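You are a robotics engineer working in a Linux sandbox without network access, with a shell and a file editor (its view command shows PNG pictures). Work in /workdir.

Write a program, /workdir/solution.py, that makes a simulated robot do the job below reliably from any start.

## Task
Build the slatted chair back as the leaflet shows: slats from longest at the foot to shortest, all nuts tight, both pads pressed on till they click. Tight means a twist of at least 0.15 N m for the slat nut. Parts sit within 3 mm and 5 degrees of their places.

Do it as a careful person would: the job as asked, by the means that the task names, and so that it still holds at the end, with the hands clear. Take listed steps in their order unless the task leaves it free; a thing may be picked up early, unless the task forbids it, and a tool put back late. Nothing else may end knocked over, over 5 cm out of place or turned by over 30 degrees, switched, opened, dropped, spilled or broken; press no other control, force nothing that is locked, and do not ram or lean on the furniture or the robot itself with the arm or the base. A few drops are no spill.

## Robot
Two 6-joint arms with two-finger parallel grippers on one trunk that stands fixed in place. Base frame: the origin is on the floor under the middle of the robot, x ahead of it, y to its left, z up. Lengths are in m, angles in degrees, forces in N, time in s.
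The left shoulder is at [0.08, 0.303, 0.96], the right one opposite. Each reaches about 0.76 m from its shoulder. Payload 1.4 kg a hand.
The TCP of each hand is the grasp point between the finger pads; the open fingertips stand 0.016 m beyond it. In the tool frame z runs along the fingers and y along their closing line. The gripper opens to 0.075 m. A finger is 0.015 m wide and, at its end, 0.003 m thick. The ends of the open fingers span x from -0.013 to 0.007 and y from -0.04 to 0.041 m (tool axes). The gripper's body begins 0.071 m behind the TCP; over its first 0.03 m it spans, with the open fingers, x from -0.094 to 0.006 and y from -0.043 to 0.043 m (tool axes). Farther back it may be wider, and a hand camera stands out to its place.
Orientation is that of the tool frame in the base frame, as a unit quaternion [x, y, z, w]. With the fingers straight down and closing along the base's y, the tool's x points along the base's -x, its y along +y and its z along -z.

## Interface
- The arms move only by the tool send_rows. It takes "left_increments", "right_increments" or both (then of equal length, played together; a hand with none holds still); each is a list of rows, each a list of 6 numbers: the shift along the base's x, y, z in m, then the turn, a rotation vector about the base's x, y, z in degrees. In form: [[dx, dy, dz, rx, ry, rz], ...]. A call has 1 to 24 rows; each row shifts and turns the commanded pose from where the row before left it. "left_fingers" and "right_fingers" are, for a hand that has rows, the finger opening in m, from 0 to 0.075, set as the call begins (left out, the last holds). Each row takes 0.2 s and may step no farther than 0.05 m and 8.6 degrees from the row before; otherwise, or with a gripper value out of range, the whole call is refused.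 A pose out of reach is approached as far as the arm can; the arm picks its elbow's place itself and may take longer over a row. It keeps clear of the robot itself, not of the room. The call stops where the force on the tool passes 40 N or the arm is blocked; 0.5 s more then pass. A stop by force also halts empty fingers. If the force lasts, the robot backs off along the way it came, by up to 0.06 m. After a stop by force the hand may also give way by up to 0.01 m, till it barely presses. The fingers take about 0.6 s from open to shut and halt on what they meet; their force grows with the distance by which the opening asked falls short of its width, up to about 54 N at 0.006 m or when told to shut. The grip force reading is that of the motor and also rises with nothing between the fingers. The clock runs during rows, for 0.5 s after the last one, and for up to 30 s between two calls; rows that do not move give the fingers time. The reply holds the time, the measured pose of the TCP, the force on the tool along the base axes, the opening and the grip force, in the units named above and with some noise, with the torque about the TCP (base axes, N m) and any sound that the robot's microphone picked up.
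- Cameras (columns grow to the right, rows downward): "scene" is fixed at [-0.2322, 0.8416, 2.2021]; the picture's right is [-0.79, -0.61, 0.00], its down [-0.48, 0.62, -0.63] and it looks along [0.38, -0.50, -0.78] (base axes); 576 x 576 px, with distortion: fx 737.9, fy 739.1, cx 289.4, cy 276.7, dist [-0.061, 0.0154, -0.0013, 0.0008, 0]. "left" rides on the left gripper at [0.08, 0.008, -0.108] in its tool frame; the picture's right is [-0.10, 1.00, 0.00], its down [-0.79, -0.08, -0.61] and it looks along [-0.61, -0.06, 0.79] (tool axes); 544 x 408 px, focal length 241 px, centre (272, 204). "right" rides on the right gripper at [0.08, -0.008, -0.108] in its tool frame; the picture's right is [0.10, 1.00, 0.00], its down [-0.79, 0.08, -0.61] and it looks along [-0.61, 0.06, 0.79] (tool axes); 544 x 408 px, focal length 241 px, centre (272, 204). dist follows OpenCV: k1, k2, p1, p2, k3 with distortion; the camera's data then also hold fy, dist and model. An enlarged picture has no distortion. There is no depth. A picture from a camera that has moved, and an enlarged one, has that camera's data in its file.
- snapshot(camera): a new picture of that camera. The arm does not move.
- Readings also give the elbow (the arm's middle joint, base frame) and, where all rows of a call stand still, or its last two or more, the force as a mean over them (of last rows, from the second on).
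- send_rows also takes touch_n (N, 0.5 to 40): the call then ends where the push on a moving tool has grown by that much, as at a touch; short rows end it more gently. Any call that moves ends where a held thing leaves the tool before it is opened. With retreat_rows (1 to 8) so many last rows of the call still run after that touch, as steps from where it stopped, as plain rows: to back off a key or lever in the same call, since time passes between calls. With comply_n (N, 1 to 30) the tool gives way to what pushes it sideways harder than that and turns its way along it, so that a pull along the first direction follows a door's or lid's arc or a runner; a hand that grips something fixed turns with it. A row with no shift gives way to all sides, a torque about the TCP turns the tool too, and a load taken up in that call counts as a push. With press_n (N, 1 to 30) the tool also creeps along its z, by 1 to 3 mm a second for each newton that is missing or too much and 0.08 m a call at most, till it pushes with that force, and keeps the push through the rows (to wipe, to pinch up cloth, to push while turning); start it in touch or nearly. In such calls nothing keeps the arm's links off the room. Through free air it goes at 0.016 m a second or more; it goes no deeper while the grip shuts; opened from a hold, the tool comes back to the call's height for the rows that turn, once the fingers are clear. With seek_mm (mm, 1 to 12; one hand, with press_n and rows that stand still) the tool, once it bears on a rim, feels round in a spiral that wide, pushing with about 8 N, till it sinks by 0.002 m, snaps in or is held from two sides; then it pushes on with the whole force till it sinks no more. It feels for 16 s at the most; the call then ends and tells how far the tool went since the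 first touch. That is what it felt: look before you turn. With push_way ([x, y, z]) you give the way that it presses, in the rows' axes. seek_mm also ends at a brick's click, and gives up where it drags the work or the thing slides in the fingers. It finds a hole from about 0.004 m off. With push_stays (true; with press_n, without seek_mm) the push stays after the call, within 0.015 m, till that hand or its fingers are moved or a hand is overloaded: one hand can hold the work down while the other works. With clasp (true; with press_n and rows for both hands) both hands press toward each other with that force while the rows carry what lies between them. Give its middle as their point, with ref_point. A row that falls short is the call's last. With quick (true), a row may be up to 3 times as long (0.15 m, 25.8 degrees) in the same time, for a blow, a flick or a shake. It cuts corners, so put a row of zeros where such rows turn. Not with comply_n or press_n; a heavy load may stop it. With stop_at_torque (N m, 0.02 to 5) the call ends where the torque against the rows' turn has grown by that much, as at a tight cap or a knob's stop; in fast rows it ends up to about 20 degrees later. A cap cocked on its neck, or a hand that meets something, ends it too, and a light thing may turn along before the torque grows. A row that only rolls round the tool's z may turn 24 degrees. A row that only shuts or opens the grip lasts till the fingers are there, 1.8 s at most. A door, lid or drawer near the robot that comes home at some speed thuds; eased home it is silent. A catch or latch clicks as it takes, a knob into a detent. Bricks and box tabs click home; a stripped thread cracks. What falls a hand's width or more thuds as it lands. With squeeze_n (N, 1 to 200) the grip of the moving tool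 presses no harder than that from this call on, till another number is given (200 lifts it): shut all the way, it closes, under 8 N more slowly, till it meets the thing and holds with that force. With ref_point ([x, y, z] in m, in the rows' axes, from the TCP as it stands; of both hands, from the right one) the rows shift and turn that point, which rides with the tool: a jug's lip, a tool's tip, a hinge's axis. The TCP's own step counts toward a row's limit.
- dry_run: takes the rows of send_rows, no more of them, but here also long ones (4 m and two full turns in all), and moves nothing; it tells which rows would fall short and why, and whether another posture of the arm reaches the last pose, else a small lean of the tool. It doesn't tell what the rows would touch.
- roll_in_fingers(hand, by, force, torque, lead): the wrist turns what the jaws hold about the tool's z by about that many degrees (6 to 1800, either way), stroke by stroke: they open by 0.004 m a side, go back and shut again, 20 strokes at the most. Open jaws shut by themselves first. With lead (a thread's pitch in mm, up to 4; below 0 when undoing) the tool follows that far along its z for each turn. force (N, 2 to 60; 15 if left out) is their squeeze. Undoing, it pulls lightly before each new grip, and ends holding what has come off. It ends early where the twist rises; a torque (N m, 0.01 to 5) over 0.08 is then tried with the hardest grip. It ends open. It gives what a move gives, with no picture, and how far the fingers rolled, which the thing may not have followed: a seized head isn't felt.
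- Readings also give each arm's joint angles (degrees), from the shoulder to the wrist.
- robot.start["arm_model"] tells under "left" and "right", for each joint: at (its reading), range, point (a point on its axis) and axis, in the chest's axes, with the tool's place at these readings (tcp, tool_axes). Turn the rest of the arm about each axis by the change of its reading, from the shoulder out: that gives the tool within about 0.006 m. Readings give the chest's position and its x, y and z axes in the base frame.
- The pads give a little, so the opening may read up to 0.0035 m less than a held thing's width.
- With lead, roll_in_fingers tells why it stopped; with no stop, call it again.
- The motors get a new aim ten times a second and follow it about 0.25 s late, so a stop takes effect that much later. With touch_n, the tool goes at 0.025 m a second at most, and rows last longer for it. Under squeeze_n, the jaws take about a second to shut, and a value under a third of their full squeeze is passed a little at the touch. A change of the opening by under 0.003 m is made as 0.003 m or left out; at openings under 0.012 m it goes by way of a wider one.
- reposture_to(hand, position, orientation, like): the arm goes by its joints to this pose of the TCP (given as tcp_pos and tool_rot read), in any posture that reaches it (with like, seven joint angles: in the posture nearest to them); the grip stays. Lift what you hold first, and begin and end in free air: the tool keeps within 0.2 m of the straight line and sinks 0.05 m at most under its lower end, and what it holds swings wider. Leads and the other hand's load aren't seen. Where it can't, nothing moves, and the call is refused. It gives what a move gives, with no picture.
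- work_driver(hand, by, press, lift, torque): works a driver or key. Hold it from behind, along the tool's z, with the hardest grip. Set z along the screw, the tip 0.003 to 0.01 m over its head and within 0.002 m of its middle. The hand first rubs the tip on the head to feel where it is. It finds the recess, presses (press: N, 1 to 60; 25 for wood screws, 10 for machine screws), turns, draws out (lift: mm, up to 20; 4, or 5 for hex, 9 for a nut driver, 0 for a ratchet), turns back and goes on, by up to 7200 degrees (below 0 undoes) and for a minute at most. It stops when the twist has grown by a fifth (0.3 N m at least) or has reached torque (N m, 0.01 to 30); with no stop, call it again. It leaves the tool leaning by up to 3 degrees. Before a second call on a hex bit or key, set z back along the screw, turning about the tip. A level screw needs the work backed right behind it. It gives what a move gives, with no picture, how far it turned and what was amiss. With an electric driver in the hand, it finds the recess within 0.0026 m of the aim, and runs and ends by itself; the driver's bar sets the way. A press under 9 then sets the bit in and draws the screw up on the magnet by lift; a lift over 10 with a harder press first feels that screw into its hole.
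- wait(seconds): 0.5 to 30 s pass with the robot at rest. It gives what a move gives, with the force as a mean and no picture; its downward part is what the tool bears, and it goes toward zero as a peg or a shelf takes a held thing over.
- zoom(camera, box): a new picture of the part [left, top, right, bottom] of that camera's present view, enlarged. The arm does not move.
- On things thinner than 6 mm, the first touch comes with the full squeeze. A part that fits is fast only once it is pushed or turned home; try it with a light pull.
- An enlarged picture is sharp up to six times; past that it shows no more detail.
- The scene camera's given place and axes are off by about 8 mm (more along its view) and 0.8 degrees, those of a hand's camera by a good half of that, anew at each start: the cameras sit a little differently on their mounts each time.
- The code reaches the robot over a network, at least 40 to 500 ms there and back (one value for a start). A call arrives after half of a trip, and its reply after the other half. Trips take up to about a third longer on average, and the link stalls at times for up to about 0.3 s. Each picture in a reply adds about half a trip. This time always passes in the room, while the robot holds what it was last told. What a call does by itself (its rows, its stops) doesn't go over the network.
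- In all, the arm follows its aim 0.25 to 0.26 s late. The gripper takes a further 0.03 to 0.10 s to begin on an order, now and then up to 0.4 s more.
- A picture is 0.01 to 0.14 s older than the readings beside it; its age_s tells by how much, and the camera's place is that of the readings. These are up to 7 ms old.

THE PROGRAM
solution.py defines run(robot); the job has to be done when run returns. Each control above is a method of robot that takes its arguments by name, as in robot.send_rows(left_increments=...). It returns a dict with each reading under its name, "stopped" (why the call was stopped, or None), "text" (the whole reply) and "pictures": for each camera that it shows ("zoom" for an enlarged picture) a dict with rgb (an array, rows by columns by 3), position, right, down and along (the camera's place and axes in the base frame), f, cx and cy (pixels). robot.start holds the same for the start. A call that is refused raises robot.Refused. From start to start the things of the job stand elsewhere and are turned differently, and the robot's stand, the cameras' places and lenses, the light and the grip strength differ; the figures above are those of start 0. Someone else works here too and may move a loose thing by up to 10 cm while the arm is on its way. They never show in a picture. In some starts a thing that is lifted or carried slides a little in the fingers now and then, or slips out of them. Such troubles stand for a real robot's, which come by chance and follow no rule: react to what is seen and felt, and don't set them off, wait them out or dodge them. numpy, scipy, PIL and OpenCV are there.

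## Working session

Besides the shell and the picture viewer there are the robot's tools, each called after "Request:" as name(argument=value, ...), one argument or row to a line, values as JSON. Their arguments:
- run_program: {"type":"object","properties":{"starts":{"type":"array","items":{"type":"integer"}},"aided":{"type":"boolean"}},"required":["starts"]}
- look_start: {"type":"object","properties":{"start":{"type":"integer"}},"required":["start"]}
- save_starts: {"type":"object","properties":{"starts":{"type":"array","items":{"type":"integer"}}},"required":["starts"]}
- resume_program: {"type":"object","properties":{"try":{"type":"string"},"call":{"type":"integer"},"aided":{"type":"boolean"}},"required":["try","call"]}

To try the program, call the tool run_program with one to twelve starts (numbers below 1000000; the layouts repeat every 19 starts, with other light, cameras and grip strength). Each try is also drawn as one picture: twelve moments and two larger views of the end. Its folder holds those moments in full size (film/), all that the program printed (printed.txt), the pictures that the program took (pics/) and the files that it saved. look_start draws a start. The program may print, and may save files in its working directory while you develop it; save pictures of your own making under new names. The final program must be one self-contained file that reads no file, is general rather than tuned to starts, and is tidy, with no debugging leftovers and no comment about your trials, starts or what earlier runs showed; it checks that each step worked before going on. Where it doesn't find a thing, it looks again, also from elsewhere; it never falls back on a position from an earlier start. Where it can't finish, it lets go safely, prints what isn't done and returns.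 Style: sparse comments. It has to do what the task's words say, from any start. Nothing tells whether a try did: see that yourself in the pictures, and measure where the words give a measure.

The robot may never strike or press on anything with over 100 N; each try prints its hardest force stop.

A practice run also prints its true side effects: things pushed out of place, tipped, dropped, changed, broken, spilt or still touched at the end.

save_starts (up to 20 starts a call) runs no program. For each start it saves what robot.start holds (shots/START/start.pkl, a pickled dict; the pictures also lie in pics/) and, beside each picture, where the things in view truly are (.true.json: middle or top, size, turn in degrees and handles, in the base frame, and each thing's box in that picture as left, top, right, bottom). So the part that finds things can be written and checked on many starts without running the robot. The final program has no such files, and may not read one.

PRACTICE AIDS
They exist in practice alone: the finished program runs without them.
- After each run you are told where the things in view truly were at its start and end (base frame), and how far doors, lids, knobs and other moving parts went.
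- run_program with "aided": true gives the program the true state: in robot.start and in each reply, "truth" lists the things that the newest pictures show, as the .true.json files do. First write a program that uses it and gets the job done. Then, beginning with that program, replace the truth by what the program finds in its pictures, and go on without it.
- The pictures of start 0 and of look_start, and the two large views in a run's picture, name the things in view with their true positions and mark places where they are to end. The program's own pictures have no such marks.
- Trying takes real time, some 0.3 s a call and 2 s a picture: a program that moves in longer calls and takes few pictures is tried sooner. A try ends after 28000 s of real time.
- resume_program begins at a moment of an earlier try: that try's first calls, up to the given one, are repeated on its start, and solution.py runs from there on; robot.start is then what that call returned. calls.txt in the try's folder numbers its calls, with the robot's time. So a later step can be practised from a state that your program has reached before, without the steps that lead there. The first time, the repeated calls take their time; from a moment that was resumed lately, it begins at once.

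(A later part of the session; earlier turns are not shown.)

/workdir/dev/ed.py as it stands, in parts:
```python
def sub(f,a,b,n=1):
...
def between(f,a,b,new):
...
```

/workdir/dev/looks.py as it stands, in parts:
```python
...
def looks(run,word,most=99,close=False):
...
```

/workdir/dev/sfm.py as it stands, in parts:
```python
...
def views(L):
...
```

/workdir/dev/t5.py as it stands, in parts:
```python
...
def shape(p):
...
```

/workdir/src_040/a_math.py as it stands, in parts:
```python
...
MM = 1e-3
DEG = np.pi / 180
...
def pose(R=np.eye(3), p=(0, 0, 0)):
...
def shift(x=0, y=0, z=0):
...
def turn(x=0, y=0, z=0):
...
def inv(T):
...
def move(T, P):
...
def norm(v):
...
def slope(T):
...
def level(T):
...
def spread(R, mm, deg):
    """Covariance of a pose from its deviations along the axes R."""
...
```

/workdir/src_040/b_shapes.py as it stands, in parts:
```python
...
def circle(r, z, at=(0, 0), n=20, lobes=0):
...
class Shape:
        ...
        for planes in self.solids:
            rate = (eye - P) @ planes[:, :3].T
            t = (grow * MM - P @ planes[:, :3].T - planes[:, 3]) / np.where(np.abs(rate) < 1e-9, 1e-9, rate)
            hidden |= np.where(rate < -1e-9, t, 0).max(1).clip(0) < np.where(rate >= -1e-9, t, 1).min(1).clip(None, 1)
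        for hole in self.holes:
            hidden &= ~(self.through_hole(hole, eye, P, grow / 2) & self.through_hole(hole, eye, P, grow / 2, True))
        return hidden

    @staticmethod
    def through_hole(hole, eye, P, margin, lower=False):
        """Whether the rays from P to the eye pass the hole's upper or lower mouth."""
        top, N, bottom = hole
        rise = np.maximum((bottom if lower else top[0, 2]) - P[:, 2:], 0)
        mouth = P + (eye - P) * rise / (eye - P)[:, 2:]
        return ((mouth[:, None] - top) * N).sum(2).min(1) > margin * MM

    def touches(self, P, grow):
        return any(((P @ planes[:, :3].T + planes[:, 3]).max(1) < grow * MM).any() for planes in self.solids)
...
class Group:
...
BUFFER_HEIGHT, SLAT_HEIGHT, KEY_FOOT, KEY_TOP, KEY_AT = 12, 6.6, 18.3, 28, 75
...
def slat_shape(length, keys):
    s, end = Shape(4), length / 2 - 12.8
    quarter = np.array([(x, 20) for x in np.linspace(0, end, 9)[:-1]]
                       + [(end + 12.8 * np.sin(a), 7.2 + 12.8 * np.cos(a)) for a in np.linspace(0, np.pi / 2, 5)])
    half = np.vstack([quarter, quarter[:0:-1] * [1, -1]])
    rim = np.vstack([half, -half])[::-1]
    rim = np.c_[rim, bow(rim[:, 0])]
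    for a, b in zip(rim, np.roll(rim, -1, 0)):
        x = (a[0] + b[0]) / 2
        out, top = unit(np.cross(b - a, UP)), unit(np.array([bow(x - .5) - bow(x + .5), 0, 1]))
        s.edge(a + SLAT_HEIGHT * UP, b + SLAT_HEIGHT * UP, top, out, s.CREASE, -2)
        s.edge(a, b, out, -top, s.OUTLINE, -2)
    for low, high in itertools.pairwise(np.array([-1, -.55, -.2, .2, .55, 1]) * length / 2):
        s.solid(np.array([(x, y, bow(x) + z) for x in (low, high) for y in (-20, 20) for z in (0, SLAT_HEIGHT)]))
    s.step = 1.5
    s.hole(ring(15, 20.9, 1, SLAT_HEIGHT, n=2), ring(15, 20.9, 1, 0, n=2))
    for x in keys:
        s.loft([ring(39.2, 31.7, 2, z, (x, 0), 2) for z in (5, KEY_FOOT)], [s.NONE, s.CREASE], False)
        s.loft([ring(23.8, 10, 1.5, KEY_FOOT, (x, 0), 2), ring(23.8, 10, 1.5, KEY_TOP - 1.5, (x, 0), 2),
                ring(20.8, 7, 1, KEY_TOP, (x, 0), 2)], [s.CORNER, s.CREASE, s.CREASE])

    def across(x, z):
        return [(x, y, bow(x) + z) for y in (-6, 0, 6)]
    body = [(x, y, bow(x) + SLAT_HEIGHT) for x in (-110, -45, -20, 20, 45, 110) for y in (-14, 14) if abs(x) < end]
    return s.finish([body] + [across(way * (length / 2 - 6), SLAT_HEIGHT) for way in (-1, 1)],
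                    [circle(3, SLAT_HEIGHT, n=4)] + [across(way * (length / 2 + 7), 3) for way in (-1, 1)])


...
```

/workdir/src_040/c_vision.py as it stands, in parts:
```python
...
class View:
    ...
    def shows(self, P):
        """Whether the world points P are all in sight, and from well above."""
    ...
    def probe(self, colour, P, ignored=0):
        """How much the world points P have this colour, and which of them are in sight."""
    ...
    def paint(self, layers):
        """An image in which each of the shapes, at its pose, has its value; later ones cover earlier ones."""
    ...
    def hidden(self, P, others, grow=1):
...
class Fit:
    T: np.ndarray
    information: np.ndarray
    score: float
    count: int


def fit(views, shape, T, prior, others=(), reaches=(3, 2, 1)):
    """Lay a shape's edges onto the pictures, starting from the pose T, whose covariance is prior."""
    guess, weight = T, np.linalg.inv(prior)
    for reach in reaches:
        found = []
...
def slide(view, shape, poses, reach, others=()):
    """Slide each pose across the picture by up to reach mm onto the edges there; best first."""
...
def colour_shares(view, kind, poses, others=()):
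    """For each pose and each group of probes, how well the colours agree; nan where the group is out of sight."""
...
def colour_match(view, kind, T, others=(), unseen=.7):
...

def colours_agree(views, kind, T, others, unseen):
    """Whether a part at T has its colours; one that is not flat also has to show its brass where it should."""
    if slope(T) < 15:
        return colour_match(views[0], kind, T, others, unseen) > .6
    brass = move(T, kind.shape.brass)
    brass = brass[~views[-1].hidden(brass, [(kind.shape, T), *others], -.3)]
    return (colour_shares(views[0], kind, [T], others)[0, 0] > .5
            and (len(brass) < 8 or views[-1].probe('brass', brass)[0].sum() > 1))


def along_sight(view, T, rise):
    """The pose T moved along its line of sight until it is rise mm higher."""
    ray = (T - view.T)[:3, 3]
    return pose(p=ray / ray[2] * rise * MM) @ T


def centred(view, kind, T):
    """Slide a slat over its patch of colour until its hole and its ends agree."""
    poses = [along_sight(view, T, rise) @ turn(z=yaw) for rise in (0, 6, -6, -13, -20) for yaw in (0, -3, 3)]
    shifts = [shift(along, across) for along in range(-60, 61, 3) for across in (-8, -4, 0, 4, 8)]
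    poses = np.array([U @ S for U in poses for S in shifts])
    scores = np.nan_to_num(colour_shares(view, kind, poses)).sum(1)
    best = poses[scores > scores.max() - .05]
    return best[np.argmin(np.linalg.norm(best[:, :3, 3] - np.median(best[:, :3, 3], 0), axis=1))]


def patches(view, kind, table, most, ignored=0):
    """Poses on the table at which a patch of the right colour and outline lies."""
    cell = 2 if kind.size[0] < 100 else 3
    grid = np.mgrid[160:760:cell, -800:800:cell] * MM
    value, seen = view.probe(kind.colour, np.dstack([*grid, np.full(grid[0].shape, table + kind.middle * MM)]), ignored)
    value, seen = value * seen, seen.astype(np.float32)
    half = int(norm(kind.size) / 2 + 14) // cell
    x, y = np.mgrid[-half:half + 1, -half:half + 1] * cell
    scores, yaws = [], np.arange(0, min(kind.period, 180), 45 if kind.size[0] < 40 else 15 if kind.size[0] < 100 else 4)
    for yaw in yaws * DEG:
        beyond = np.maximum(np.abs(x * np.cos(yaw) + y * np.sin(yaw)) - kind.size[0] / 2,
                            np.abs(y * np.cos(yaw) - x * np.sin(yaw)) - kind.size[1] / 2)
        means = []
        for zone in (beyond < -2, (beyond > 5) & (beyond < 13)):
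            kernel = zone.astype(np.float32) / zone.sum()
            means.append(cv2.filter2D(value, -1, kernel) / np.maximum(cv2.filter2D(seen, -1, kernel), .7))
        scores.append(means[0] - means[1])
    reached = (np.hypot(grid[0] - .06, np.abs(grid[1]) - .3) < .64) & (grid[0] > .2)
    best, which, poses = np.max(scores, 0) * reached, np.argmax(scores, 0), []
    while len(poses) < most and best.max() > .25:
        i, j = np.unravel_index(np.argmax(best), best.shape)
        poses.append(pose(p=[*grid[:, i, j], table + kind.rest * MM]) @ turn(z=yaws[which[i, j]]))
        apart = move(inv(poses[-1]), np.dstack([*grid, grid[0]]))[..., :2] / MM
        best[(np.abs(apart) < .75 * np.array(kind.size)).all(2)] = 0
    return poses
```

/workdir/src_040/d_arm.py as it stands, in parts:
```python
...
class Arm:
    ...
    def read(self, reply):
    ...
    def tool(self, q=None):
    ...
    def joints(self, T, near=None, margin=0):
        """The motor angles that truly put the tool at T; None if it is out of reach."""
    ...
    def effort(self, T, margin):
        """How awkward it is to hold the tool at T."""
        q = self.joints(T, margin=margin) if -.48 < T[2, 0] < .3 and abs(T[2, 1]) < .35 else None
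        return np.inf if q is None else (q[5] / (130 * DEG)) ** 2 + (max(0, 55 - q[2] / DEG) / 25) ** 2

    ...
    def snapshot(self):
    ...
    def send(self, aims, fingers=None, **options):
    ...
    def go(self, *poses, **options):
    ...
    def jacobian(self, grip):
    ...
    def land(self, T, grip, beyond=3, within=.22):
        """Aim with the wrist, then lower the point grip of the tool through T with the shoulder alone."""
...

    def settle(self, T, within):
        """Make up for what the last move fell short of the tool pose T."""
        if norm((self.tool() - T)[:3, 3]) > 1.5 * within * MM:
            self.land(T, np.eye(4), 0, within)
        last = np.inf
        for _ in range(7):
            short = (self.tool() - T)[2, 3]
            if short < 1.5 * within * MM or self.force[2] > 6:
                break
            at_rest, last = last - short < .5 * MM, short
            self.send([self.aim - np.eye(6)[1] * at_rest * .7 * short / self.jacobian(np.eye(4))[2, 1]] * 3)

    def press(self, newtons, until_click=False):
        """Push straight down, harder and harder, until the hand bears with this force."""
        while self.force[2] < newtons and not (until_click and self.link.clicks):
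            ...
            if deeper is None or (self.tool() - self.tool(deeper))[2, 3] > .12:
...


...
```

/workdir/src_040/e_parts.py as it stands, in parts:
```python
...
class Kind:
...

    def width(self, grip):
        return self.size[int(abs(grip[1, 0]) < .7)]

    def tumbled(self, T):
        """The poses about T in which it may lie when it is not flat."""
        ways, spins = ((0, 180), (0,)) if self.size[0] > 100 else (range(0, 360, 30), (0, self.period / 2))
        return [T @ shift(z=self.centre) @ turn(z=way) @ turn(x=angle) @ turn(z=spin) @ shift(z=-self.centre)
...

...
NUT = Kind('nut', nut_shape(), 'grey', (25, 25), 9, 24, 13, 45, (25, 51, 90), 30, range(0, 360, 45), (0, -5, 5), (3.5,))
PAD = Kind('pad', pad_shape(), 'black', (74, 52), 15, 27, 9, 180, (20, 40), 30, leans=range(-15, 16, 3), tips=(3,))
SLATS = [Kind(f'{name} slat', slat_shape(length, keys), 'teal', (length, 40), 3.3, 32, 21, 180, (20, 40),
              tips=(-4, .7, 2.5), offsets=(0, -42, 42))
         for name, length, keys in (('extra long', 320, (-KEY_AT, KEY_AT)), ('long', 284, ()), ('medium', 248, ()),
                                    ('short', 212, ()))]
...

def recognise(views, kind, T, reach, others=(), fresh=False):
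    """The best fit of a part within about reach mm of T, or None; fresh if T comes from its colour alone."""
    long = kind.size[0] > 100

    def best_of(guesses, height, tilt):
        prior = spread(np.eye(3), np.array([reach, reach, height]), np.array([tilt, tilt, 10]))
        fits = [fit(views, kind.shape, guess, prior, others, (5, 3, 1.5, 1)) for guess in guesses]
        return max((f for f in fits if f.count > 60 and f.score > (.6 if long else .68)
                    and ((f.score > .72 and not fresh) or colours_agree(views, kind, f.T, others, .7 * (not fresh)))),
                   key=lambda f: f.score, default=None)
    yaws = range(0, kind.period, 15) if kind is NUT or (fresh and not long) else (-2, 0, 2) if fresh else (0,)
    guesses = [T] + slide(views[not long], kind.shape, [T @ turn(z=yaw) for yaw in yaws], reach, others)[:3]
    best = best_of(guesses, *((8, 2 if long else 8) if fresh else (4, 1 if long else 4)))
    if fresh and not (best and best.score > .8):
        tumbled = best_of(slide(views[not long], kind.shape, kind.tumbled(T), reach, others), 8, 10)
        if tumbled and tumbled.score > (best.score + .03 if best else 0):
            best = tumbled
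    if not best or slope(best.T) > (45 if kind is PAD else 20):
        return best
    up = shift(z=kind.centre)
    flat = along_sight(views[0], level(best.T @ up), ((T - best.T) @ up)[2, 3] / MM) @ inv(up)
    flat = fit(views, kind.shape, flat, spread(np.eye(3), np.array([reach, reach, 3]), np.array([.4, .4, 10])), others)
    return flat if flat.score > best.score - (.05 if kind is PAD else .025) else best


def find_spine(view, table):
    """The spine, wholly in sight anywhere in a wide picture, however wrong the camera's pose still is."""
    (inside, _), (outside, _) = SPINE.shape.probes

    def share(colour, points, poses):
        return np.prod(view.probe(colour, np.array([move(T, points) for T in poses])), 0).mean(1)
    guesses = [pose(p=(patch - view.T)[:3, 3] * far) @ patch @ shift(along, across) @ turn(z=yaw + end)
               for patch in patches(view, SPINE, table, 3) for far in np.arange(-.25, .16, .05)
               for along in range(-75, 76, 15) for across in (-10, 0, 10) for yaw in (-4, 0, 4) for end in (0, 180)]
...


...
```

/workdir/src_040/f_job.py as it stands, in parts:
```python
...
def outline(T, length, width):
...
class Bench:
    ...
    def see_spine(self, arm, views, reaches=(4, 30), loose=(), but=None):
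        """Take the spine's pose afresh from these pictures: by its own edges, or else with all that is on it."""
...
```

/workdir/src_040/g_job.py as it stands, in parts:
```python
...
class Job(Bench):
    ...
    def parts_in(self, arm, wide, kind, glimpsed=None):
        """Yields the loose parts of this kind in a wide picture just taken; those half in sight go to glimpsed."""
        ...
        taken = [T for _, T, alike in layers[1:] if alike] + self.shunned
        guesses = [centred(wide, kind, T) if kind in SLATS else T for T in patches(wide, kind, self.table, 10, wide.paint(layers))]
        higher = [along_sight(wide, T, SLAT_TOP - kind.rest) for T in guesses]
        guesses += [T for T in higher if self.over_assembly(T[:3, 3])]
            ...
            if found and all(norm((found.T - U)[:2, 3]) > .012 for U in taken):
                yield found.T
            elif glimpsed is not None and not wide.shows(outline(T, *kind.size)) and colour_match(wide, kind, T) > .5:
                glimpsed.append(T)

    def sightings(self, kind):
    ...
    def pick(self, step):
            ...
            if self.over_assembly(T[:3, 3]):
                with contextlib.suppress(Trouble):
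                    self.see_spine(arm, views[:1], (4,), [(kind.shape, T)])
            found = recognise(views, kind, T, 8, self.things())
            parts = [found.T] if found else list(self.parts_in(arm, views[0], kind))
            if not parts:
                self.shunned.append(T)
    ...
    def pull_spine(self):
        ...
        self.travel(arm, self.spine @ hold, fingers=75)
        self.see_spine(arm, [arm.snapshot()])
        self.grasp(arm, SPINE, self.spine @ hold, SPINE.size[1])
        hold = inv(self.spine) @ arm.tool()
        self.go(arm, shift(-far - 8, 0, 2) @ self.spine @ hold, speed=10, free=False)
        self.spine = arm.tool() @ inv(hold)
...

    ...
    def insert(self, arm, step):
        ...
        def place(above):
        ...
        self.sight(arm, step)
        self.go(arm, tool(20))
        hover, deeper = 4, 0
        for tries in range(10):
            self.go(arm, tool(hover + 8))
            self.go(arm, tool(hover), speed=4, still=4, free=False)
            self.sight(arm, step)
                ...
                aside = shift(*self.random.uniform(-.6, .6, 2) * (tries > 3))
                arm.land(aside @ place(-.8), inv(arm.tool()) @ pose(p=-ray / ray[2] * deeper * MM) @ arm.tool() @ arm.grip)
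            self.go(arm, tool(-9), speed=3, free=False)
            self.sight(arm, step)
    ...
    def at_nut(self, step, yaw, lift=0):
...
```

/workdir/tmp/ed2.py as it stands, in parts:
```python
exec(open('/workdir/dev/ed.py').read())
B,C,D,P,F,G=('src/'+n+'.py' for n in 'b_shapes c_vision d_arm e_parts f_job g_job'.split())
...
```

View /workdir/tmp/a.png

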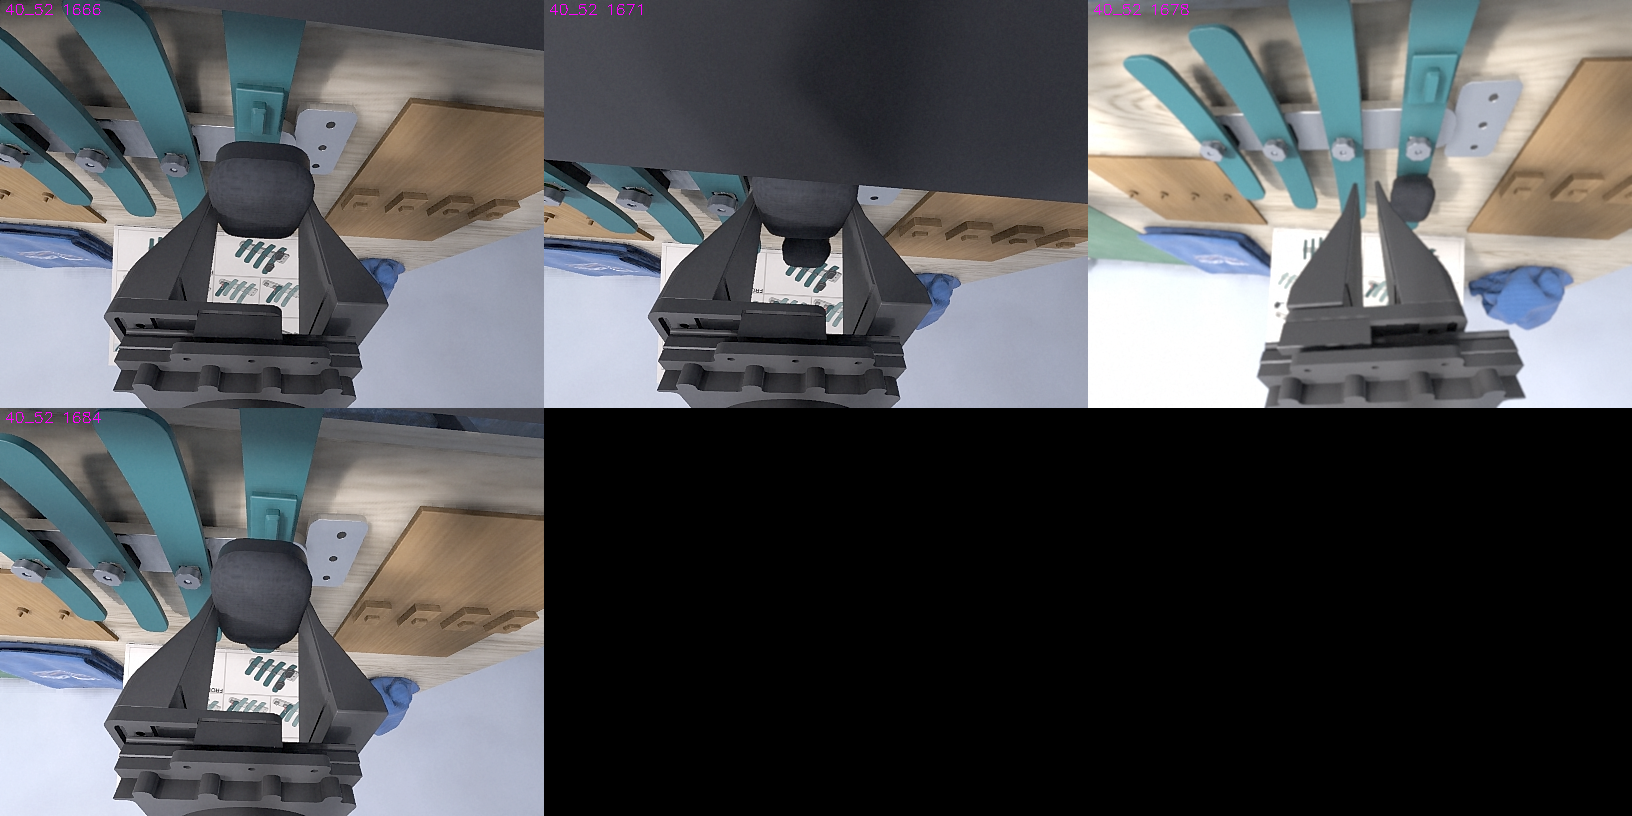

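```bash
cd /workdir && python3 - <<'E'
exec(open('/workdir/dev/ed.py').read())
sub('src/b_shapes.py','''                    [circle(3, SLAT_HEIGHT, n=4)] + [across(way * (length / 2 + 7), 3) for way in (-1, 1)])''',
'''                    [across(way * (length / 2 + 7), 3) for way in (-1, 1)])''')
sub('src/c_vision.py','''    @staticmethod
    def strength(step):''','''    def halo(self, colour, shape, T):
        """How much the pixels just around a shape at T have this colour."""
        apart = cv2.distanceTransform(1 - self.paint([(shape, T, 1)]), cv2.DIST_L2, 3)
        apart *= norm((T - self.T)[:3, 3]) / MM / self.f
        band = (apart > 1.5) & (apart < 5) & (self.mask == 0)
        return self.colour[colour][band].sum() / max(band.sum(), 1)

    @staticmethod
    def strength(step):''')
sub('src/c_vision.py','''    count: int


def fit(''','''    count: int


NO_FIT = Fit(np.eye(4), np.zeros((6, 6)), 0, 0)


def fit(''')
between('src/c_vision.py','def colours_agree','def along_sight','''def colours_agree(views, kind, T, others, unseen):
    """Whether a part at T has its colours; a small one that is not flat is told by its outline or its brass."""
    if slope(T) < 15 or kind.long:
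        return colour_match(views[0], kind, T, others, unseen) > .6
    if not colour_shares(views[0], kind, [T], others)[0, 0] > .5:
        return False
    brass = move(T, kind.shape.brass)
    if not len(brass):
        return views[-1].halo(kind.colour, kind.shape, T) < .35
    brass = brass[~views[-1].hidden(brass, [(kind.shape, T), *others], -.3)]
    return len(brass) < 8 or views[-1].probe('brass', brass)[0].sum() > 1


''')
between('src/c_vision.py','def centred','def patches','''def centred(view, kind, T, pitch):
    """Tip a slat by pitch and slide it over its patch of colour until its hole and its ends agree."""
    ray = (T - view.T)[:3, 3]
    x, y, _ = T[:3, 0] - ray / ray[2] * np.tan(pitch * DEG)
    T = pose(p=T[:3, 3]) @ turn(z=np.arctan2(y, x) / DEG)
    poses = np.array([along_sight(view, T, rise) @ turn(z=yaw) @ turn(y=pitch)
                      for rise in (0, 6, 12, -6, -13, -20) for yaw in (0, -3, 3)])
    shifts = np.array([shift(along, across) for along in range(-60, 61, 3) for across in (-8, -4, 0, 4, 8)])
    poses = (poses[:, None] @ shifts).reshape(-1, 4, 4)
    closed, _ = view.probe(kind.colour, (poses @ shift(z=SLAT_HEIGHT))[:, :3, 3])
    scores = np.nan_to_num(colour_shares(view, kind, poses)).sum(1) - closed
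    best = poses[scores > scores.max() - .05]
    return best[np.argmin(np.linalg.norm(best[:, :3, 3] - np.median(best[:, :3, 3], 0), axis=1))]


''')
sub('src/c_vision.py','''    cell = 2 if kind.size[0] < 100 else 3''','''    cell = 3 if kind.long else 2''')
sub('src/c_vision.py','''45 if kind.size[0] < 40 else 15 if kind.size[0] < 100 else 4)''','''4 if kind.long else 45 if kind.size[0] < 40 else 15)''')
sub('src/e_parts.py','''    def width(self, grip):''','''    @property
    def long(self):
        return self.size[0] > 100

    def width(self, grip):''')
sub('src/e_parts.py','''if self.size[0] > 100 else (range(0, 360, 30)''','''if self.long else (range(0, 360, 30)''')
between('src/e_parts.py','def recognise','def find_spine','''def recognise(views, kind, T, reach, others=(), fresh=False):
    """The best fit of a part within about reach mm of T, or None; fresh if T comes from its colour alone."""
    def plausible(found):
        if found.count < 60 or found.score < (.6 if kind.long else .68):
            return False
        trusted = not fresh and found.score > .72 and slope(found.T) < 20
        return trusted or colours_agree(views, kind, found.T, others, 0 if fresh else .7)

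    def best_of(guesses, height, tilt):
        prior = spread(np.eye(3), np.array([reach, reach, height]), np.array([tilt, tilt, 10]))
        fits = [fit(views, kind.shape, guess, prior, others, (5, 3, 1.5, 1)) for guess in guesses]
        return max(filter(plausible, fits), key=lambda found: found.score, default=NO_FIT)

    def slid(poses):
        return slide(views[0 if kind.long else -1], kind.shape, poses, reach, others)
    up, unsure = shift(z=kind.centre), fresh or slope(T) > 20
    upright = level(T @ up) @ inv(up) if slope(T) > 20 else T
    yaws = range(0, kind.period, 15) if kind is NUT or (unsure and not kind.long) else (-2, 0, 2) if unsure else (0,)
    guesses = [upright] + slid([upright @ turn(z=yaw) for yaw in yaws])[:3]
    best = best_of(guesses, *((8, 4 if kind.long else 8) if unsure else (4, 1 if kind.long else 4)))
    if unsure and best.score < .8:
        tumbled = best_of([T] + slid(kind.tumbled(upright)), 8, 10)
        if tumbled.score > best.score + .02 + slope(tumbled.T) / 1500:
            best = tumbled
    if best is NO_FIT:
        return None
    if slope(best.T) > (45 if kind is PAD else 20):
        return best
    flat = best_of([along_sight(views[0], level(best.T @ up), ((T - best.T) @ up)[2, 3] / MM) @ inv(up)], 3, .4)
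    return flat if flat.score > best.score - (.05 if kind is PAD else .025) else best


''')
sub('src/g_job.py','''        guesses = [centred(wide, kind, T) if kind in SLATS else T for T in patches(wide, kind, self.table, 10, wide.paint(layers))]
''','''        guesses, tumbled = patches(wide, kind, self.table, 10, wide.paint(layers)), []
        if kind in SLATS:
            guesses = [centred(wide, kind, T, pitch) for pitch in (0, 13, -13) for T in guesses]
''')
sub('src/g_job.py','''                yield found.T
            elif glimpsed is not None and not wide.shows(outline(T, *kind.size)) and colour_match(wide, kind, T) > .5:
                glimpsed.append(T)
''','''                taken.append(found.T)
                if slope(found.T) < 30:
                    yield found.T
                else:
                    tumbled.append(found.T)
            elif glimpsed is not None and not wide.shows(outline(T, *kind.size)) and colour_match(wide, kind, T) > .5:
                glimpsed.append(T)
        yield from tumbled
''')
between('src/d_arm.py','    def settle','    def press','''    def sink(self, T, grip, within, newtons):
        """Lower the point grip of the tool with the shoulder until it is within so many mm of T or bears on something."""
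        last = np.inf
        for _ in range(7):
            short = (self.tool() @ grip - T)[2, 3]
            if short < within * MM or self.force[2] > newtons:
                break
            at_rest, last = last - short < .5 * MM, short
            self.send([self.aim - np.eye(6)[1] * at_rest * .7 * short / self.jacobian(grip)[2, 1]] * 3)

    def settle(self, T, within):
        """Make up for what the last move fell short of the tool pose T."""
        if norm((self.tool() - T)[:3, 3]) > 1.5 * within * MM:
            self.land(T, np.eye(4), 0, within)
        self.sink(T, np.eye(4), 1.5 * within, 6)

''')
sub('src/d_arm.py','''        q = self.joints(T, margin=margin) if -.48 < T[2, 0] < .3 and abs(T[2, 1]) < .35 else None
''','''        x, y, z = move(T, np.outer([1, .75, .5], self.eye[:3, 3])).T
        behind_trunk = ((x < .175) & (np.abs(y) < .42) & (z < .87)).any()
        q = self.joints(T, margin=margin) if -.48 < T[2, 0] < .3 and abs(T[2, 1]) < .35 and not behind_trunk else None
''')
sub('src/g_job.py','''        self.go(arm, tool(20))
''','''        self.go(arm, tool(23), speed=16)
''')
sub('src/g_job.py','''            self.go(arm, tool(hover + 8))
''','''            self.go(arm, tool(hover + 8), speed=8)
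''')
sub('src/g_job.py','''                arm.land(aside @ place(-.8), inv(arm.tool()) @ pose(p=-ray / ray[2] * deeper * MM) @ arm.tool() @ arm.grip)
''','''                felt = inv(arm.tool()) @ pose(p=-ray / ray[2] * deeper * MM) @ arm.tool() @ arm.grip
                arm.land(aside @ place(-.8), felt)
                arm.sink(place(-4), felt, 2.2, 2.5)
''')
sub('src/g_job.py','''            self.see_spine(arm, [arm.snapshot()])
            if (arm.tool() - self.at_nut(step, 0))[2, 3] > 25 * MM:
                self.go(arm, self.at_nut(step, yaws[0], 14))
''','''            with contextlib.suppress(Trouble):
                self.see_spine(arm, [arm.snapshot()])
            if (arm.tool() - self.at_nut(step, 0))[2, 3] > 28 * MM:
                self.go(arm, self.at_nut(step, yaws[0], 22), speed=10)
''')
E
cat > dev/t_slats.py <<'E'
"""t_slats.py run... : every kind of slat searched in the logged slat searches, against the truth"""
from looks import *
most=int(os.environ.get('MOST',3)); word=os.environ.get('WORD','slat')
for run in sys.argv[1:]:
    for n,job,arm,wide,step,now,off in looks(run,word,most):
        if 'slat' not in step: continue
        out=[]; t0=time.time()
        true={t['name']:t for t in now}
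        for kind in SLATS:
            if any(s.kind is kind for s in job.fitted): continue
            found=list(job.parts_in(arm,wide,kind)); t=true.get(kind.name)
            for T in found:
                d=(np.array(t['centre'][:2])-off-T[:2,3])/MM if t else None
                out.append(f"{kind.name[:5]}:{'WRONG ' if d is None or norm(d)>32 else ''}{slope(T):.0f}/{t and t['tilt']}")
            if not found and t: out.append(kind.name[:5]+':-')
        print(run,n,step[:5],' '.join(out),'%.0fs'%(time.time()-t0),flush=True)
E
cd dev; (MOST=8 WORD='extra long' timeout 560 python3 t_slats.py 40_42 40_49 > ../tmp/o1.txt 2>&1 &  MOST=10 timeout 560 python3 t_slats.py 40_51 40_47 > ../tmp/o2.txt 2>&1; wait); cat ../tmp/o1.txt ../tmp/o2.txt | cut -c1-160 | head -50
```

```text
40_42 255 extra extra:1/0 long :- mediu:11/0 short:7/0 19s
40_42 269 extra extra:- long :23/0 long :7/0 mediu:WRONG 22/0 mediu:0/0 short:11/0 17s
40_42 272 extra extra:14/13 long :- mediu:- short:1/0 11s
40_42 274 extra extra:- long :- mediu:- short:13/0 14s
40_42 276 extra extra:- long :- mediu:- short:- 7s
40_42 278 extra extra:14/13 long :- mediu:- short:- 9s
40_42 280 extra extra:- long :1/0 mediu:WRONG 24/0 mediu:1/0 short:1/0 12s
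40_42 283 extra extra:- long :- mediu:- short:- 5s
40_49 239 extra extra:1/0 long :1/0 mediu:1/0 short:- 13s
40_49 255 extra extra:14/13 long :WRONG 15/0 long :7/0 mediu:1/0 short:1/0 16s
40_49 257 extra extra:- long :- mediu:- short:- 5s
40_49 259 extra extra:- long :WRONG 16/0 long :6/0 mediu:WRONG 14/0 mediu:1/0 short:1/0 15s
40_49 261 extra extra:- long :- mediu:WRONG 10/0 short:1/0 11s
40_49 263 extra extra:14/13 long :- mediu:- short:0/0 7s
40_49 265 extra extra:- long :0/0 mediu:8/0 short:- 12s
40_49 269 extra extra:14/13 long :- mediu:- short:0/0 9s
40_51 245 extra extra:- long :WRONG 7/0 long :0/0 mediu:1/0 short:- 17s
40_51 249 extra extra:- long :0/0 mediu:- short:- 9s
40_51 253 extra extra:1/0 long :- mediu:- short:0/0 8s
40_51 267 extra extra:- long :WRONG 14/0 mediu:1/0 short:1/0 14s
40_51 270 extra extra:12/11 long :- mediu:- short:1/0 9s
40_51 272 extra extra:12/11 long :- mediu:WRONG 10/0 mediu:5/0 short:1/0 14s
40_51 274 extra extra:12/11 long :1/0 mediu:0/0 short:- 14s
40_51 276 extra extra:- long :0/0 mediu:1/0 short:- 11s
40_51 279 extra extra:12/11 long :- mediu:- short:0/0 11s
40_51 313 long  long :WRONG 7/0 long :0/0 mediu:1/0 short:- 9s
40_47 288 extra extra:0/0 long :1/0 long :WRONG 20/0 mediu:0/0 short:10/0 14s
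40_47 321 long  long :0/0 long :WRONG 18/0 mediu:0/0 short:15/0 10s
40_47 353 mediu mediu:0/0 short:14/0 5s
40_47 370 mediu mediu:14/13 short:- 5s
40_47 407 short short:0/0 1s
40_47 446 extra  0s
40_47 824 long   0s
40_47 1091 mediu  0s
40_47 1348 short  0s
```

```bash
cd /workdir; wc -l src/*.py; cat src/a_math.py src/b_shapes.py
```

```text
   86 src/a_math.py
  227 src/b_shapes.py
  261 src/c_vision.py
  282 src/d_arm.py
  218 src/e_parts.py
  178 src/f_job.py
  541 src/g_job.py
 1793 total
import contextlib
import itertools
import re
from dataclasses import dataclass

import cv2
import numpy as np
from scipy.spatial import ConvexHull
from scipy.spatial.transform import Rotation

MM = 1e-3
DEG = np.pi / 180
UP = np.array([0., 0., 1.])


def rot(v):
    return cv2.Rodrigues(np.array(v, float))[0]


def rotvec(R):
    return Rotation.from_matrix(R).as_rotvec()


def unit(v):
    return v / (np.linalg.norm(v, axis=-1, keepdims=True) + 1e-12)


def pose(R=np.eye(3), p=(0, 0, 0)):
    T = np.eye(4)
    T[:3, :3], T[:3, 3] = R, p
    return T


def shift(x=0, y=0, z=0):
    return pose(p=np.array([x, y, z]) * MM)


def turn(x=0, y=0, z=0):
    return pose(rot(np.array([x, y, z]) * DEG))


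def inv(T):
    return pose(T[:3, :3].T, -T[:3, :3].T @ T[:3, 3])


def move(T, P):
    return P @ T[:3, :3].T + T[:3, 3]


def nudge(T, x):
    """T shifted by x[:3] and turned about its own origin by x[3:], both in the parent's axes."""
    return pose(rot(x[3:6]) @ T[:3, :3], T[:3, 3] + x[:3])


def gap(A, B):
    """The nudge that takes B to A."""
    return np.r_[A[:3, 3] - B[:3, 3], rotvec(A[:3, :3] @ B[:3, :3].T)]


def norm(v):
    return float(np.linalg.norm(v))


def heading(T):
    return np.arctan2(T[1, 0] - T[0, 1], T[0, 0] + T[1, 1]) / DEG


def slope(T):
    return np.arccos(np.clip(T[2, 2], -1, 1)) / DEG


def level(T):
    return pose(p=T[:3, 3]) @ turn(z=heading(T))


def down(yaw=0, tilt=0, lean=0):
    """Fingers down; tilt swings their tips forward, lean along the closing line."""
    return turn(z=yaw) @ turn(x=lean) @ turn(y=180 - tilt)


def spread(R, mm, deg):
    """Covariance of a pose from its deviations along the axes R."""
    B = np.kron(np.eye(2), R[:3, :3])
    return B @ np.diag(np.r_[np.ones(3) * mm * MM, np.ones(3) * deg * DEG] ** 2) @ B.T


def ring(w, h, r, z, at=(0, 0), n=5):
    """A rounded rectangle, anticlockwise."""
    a = (np.arange(4)[:, None] + np.linspace(0, 1, n)).ravel() * np.pi / 2
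    corners = np.repeat([[1, 1], [-1, 1], [-1, -1], [1, -1]], n, 0) * [w / 2 - r, h / 2 - r]
    return np.c_[corners + r * np.c_[np.cos(a), np.sin(a)] + at, np.full(4 * n, z)]


def circle(r, z, at=(0, 0), n=20, lobes=0):
    a = np.arange(n) * 2 * np.pi / n
    r = r - lobes * np.cos(8 * a)
    return np.c_[r * np.cos(a) + at[0], r * np.sin(a) + at[1], np.full(n, z)]


class Shape:
    """The edges of a thing and the convex solids that hide them; built in mm, kept in m."""
    NONE, OUTLINE, CREASE, FAINT, CORNER = range(5)

    def __init__(self, step):
        self.step, self.rows, self.solids, self.corners, self.holes = step, [], [], [], []

    def edge(self, a, b, n1, n2, kind, through=-1, step=None):
        n = max(1, int(norm(b - a) / (step or self.step) + .3))
        for t in (np.arange(n) + .5) / n:
            self.rows.append(np.r_[(a + t * (b - a)) * MM, unit(b - a), n1, n2, kind, through])

    def loft(self, rings, kinds, sides=True, step=None, solid=True):
        R = np.array(rings, float)
        E = np.roll(R, -1, 1) - R
        N = unit(np.cross(E[:-1] + E[1:], R[1:] - R[:-1]))
        for i, kind in enumerate(kinds):
            for j in range(R.shape[1] if kind else 0):
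                below = N[i - 1, j] if i else UP if kind == self.CORNER else -UP
                self.edge(R[i, j], R[i, j] + E[i, j], N[i, j] if i < len(N) else UP, below, kind, step=step)
        for i, j in np.ndindex(N.shape[:2] if sides else 0):
            if norm(R[i + 1, j] - R[i, j]) > 3:
                self.edge(R[i, j], R[i + 1, j], N[i, j], N[i, j - 1], self.OUTLINE)
        if solid:
            self.solid(R.reshape(-1, 3))

    def solid(self, points):
        self.corners.append(points * MM)
        self.solids.append(np.unique(ConvexHull(points * MM).equations.round(6), axis=0))

    def hole(self, top, bottom=None):
        N = unit(np.cross(UP, np.roll(top, -1, 0) - top))
        for j in range(len(top)):
            self.edge(top[j - 1], top[j], UP, N[j - 1], self.CREASE, -2)
            if bottom is not None:
                self.edge(bottom[j - 1], bottom[j], N[j - 1], -UP, self.OUTLINE, len(self.holes))
        if bottom is not None:
            self.holes.append((top * MM, N, bottom[0, 2] * MM))

    def finish(self, inside=(), outside=(), brass=np.zeros((0, 3))):
        """inside and outside are groups of points that have, and have not, the thing's colour."""
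        A = np.array(self.rows)
        self.P, self.D, self.N1, self.N2 = A[:, :3], A[:, 3:6], A[:, 6:9], A[:, 9:12]
        self.kind, self.through, self.brass = A[:, 12], A[:, 13], brass * MM
        self.probes = [(np.array(group) * MM, wanted) for groups, wanted in ((inside, 1), (outside, 0)) for group in groups]
        return self

    def hides(self, eye, P, grow=-.3):
        hidden = np.zeros(len(P), bool)
        for planes in self.solids:
            rate = (eye - P) @ planes[:, :3].T
            t = (grow * MM - P @ planes[:, :3].T - planes[:, 3]) / np.where(np.abs(rate) < 1e-9, 1e-9, rate)
            hidden |= np.where(rate < -1e-9, t, 0).max(1).clip(0) < np.where(rate >= -1e-9, t, 1).min(1).clip(None, 1)
        for hole in self.holes:
            hidden &= ~(self.through_hole(hole, eye, P, grow / 2) & self.through_hole(hole, eye, P, grow / 2, True))
        return hidden

    @staticmethod
    def through_hole(hole, eye, P, margin, lower=False):
        """Whether the rays from P to the eye pass the hole's upper or lower mouth."""
        top, N, bottom = hole
        rise = np.maximum((bottom if lower else top[0, 2]) - P[:, 2:], 0)
        mouth = P + (eye - P) * rise / (eye - P)[:, 2:]
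        return ((mouth[:, None] - top) * N).sum(2).min(1) > margin * MM

    def touches(self, P, grow):
        return any(((P @ planes[:, :3].T + planes[:, 3]).max(1) < grow * MM).any() for planes in self.solids)

    def lowest(self, T):
        return move(T, self.P)[:, 2].min()

    def visible(self, eye):
        ray = unit(eye - self.P)
        a, b = (ray * self.N1).sum(1), (ray * self.N2).sum(1)
        seen = np.where(self.kind == self.CORNER, np.minimum(a, b) > .05,
                        (a * b < 0) | ((self.kind != self.OUTLINE) & (np.minimum(a, b) > 0)))
        plain = np.where(seen & (self.through == -1))[0]
        seen[plain] = ~self.hides(eye, self.P[plain])
        for k, hole in enumerate(self.holes):
            i = np.where(seen & (self.through == k))[0]
            seen[i] = self.through_hole(hole, eye, self.P[i], .5)
        return seen


class Group:
    """Several shapes, each with its pose, seen as one."""

    def __init__(self, members):
        self.members = members
        self.P = np.vstack([move(T, shape.P) for shape, T in members])
        self.D = np.vstack([shape.D @ T[:3, :3].T for shape, T in members])
        self.kind = np.concatenate([shape.kind for shape, _ in members])
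        self.owner = np.concatenate([np.full(len(shape.P), k) for k, (shape, _) in enumerate(members)])

    def visible(self, eye):
        seen = np.concatenate([shape.visible(move(inv(T), eye)) for shape, T in self.members])
        for k, (shape, T) in enumerate(self.members):
            i = np.where(seen & (self.owner != k))[0]
            seen[i] = ~shape.hides(move(inv(T), eye), move(inv(T), self.P[i]), .5)
        return seen


POSTS = -88.5 + 80 * np.arange(4)
BAR_TOP, POST_TOP, STUD_TOP, FOOT_TOP = 16, 35.2, 49.3, 10
BUFFER_HEIGHT, SLAT_HEIGHT, KEY_FOOT, KEY_TOP, KEY_AT = 12, 6.6, 18.3, 28, 75
SLAT_TOP = BAR_TOP + BUFFER_HEIGHT + SLAT_HEIGHT


def spine_shape():
    s = Shape(2)
    s.loft([ring(309.8, 56.3, 20, z, (26.6, 0), 7) for z in (0, BAR_TOP)], [s.NONE, s.CREASE], False, 4)
    s.loft([ring(56, 100.3, 10, z, (-153.5, 0)) for z in (0, FOOT_TOP)], [s.NONE, s.CREASE], False, 4)
    for y in (-33, 0, 33):
        s.hole(circle(4.35, FOOT_TOP, (-158.5, y), 10))
    for x in POSTS:
        s.loft([ring(19.8, 13.8, 2, BAR_TOP, (x, 0), 3), ring(19.8, 13.8, 2, POST_TOP - 1, (x, 0), 3),
                ring(17.8, 11.8, 1, POST_TOP, (x, 0), 3)], [s.CORNER, s.CREASE, s.CREASE])
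        s.loft([circle(r, z, (x, 0), 12) for r, z in ((2.73, POST_TOP), (2.73, STUD_TOP - 1), (1.83, STUD_TOP))],
               [s.NONE, s.OUTLINE, s.CREASE])
    inside = [(x, 20, BAR_TOP) for x in POSTS + [40, 40, 40, 22]] + [(x, 41, FOOT_TOP) for x in (-172, -136)] + [(174, 6, BAR_TOP)]
    outside = [(x, 42, 8) for x in POSTS + 40] + [(194, 8, 8), (-194, 30, 5), (-153, 63, 5), (-113, 44, 5)]
    return s.finish(*([np.vstack([points, np.array(points) * [1, -1, 1]])] for points in (inside, outside)))


def buffer_shape():
    s = Shape(1.5)
    s.loft([ring(36 - 2 * inset, 32 - 2 * inset, 5 - inset, z) for inset, z in ((.5, 0), (0, .5), (0, 11.5), (.5, 12))],
           [s.OUTLINE, s.OUTLINE, s.CREASE, s.CREASE])
    s.hole(ring(21.4, 15.4, 1, 11.5, n=2), ring(21.4, 15.4, 1, .5, n=2))
    return s.finish([ring(29, 24, 6, 12, n=3)], [ring(54, 50, 16, 6, n=3)])


def nut_shape():
    s = Shape(1.5)
    s.loft([circle(r, z, n=48, lobes=.63) for r, z in ((12.03, 4.1), (12.58, 4.7), (12.58, 13.45), (12.03, 14))],
           [s.CREASE] * 4, False, solid=False)
    s.loft([circle(13.2, z, n=16)[1::2] for z in (4.7, 13.45)], [s.NONE, s.NONE], solid=False)
    s.loft([circle(r, z) for r, z in ((7.5, 0), (8, .5), (8, 4.1))], [s.OUTLINE, s.CREASE, s.CORNER])
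    s.solid(np.vstack([circle(12, z) for z in (4.3, 13.4)]))
    s.hole(circle(3.93, 14, n=14))
    s.hole(circle(3.44, 13.4, n=14))
    return s.finish([circle(8.5, 11.5, n=12)], [circle(22, 9, n=12)], circle(8, 1.3))


def pad_shape():
    s = Shape(2.5)
    s.loft([ring(71.2 - 2 * inset, 50.2 - 2 * inset, 15.4 - inset, z) for inset, z in ((1, 0), (0, 1), (0, 12.5))],
           [s.OUTLINE, s.OUTLINE, s.NONE])
    dome = [(10.5 * (1 - np.cos(a)), 18 + 11 * np.sin(a)) for a in np.radians([0, 25, 50, 70, 90])]
    s.loft([ring(75.4 - 2 * inset, 53.8 - 2 * inset, 17.7 - .95 * inset, z) for inset, z in [(.5, 12.5), (0, 15.2)] + dome],
           [s.FAINT] + [s.OUTLINE] * 6)
    return s.finish([np.vstack([ring(58, 38, 14, 26, n=3), circle(5, 29, n=6)])], [ring(100, 78, 30, 14, n=3)])


def bow(x):
    """How far a slat has risen at x from its middle."""
    return 15.3 * (np.maximum(np.abs(x) - 31, 0) / 100) ** 2


def slat_shape(length, keys):
    s, end = Shape(4), length / 2 - 12.8
    quarter = np.array([(x, 20) for x in np.linspace(0, end, 9)[:-1]]
                       + [(end + 12.8 * np.sin(a), 7.2 + 12.8 * np.cos(a)) for a in np.linspace(0, np.pi / 2, 5)])
    half = np.vstack([quarter, quarter[:0:-1] * [1, -1]])
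    rim = np.vstack([half, -half])[::-1]
    rim = np.c_[rim, bow(rim[:, 0])]
    for a, b in zip(rim, np.roll(rim, -1, 0)):
        x = (a[0] + b[0]) / 2
        out, top = unit(np.cross(b - a, UP)), unit(np.array([bow(x - .5) - bow(x + .5), 0, 1]))
        s.edge(a + SLAT_HEIGHT * UP, b + SLAT_HEIGHT * UP, top, out, s.CREASE, -2)
        s.edge(a, b, out, -top, s.OUTLINE, -2)
    for low, high in itertools.pairwise(np.array([-1, -.55, -.2, .2, .55, 1]) * length / 2):
        s.solid(np.array([(x, y, bow(x) + z) for x in (low, high) for y in (-20, 20) for z in (0, SLAT_HEIGHT)]))
    s.step = 1.5
    s.hole(ring(15, 20.9, 1, SLAT_HEIGHT, n=2), ring(15, 20.9, 1, 0, n=2))
    for x in keys:
        s.loft([ring(39.2, 31.7, 2, z, (x, 0), 2) for z in (5, KEY_FOOT)], [s.NONE, s.CREASE], False)
        s.loft([ring(23.8, 10, 1.5, KEY_FOOT, (x, 0), 2), ring(23.8, 10, 1.5, KEY_TOP - 1.5, (x, 0), 2),
                ring(20.8, 7, 1, KEY_TOP, (x, 0), 2)], [s.CORNER, s.CREASE, s.CREASE])

    def across(x, z):
        return [(x, y, bow(x) + z) for y in (-6, 0, 6)]
    body = [(x, y, bow(x) + SLAT_HEIGHT) for x in (-110, -45, -20, 20, 45, 110) for y in (-14, 14) if abs(x) < end]
    return s.finish([body] + [across(way * (length / 2 - 6), SLAT_HEIGHT) for way in (-1, 1)],
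                    [across(way * (length / 2 + 7), 3) for way in (-1, 1)])


def finger_pieces(width):
    """The convex pieces of both fingers in the tool frame, each as two rings."""
    sections = ((-71, -60, 11, 3, 31), (-45, -50, 11, 3, 17.9), (-14.4, -29.2, 8.1, 0, 6.9), (16, -6, 6.1, 0, 2.74))
    pieces = []
    for side in (-1, 1):
        rings = [np.array([(x, side * (width / 2 + y), z) for x, y in ((x0, y0), (x1, y0), (x1, y1), (x0, y1))])[::side]
                 for z, x0, x1, y0, y1 in sections]
        pieces += itertools.pairwise(rings)
    return pieces


def hand_points(width):
    """Points on the fingers, the body and the camera's case, in the tool frame."""
    rings = [a + t * (b - a) for a, b in finger_pieces(width) for t in np.linspace(0, 1, 9)]
    rings += [(r + np.roll(r, 1, 0)) / 2 for r in rings]
    hull = [(x, y, -71) for x in range(-94, 7, 10) for y in range(-44, 45, 11)]
    case = [(x, y, -92) for x in range(60, 101, 10) for y in range(-30, 31, 10)]
    return np.vstack(rings + [hull, case]) * MM


def fingers_shape(width):
    s = Shape(1.5)
    for k, rings in enumerate(finger_pieces(width)):
        s.loft(rings, [s.NONE, s.OUTLINE if k % 3 == 2 else s.NONE])
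    return s.finish()
```

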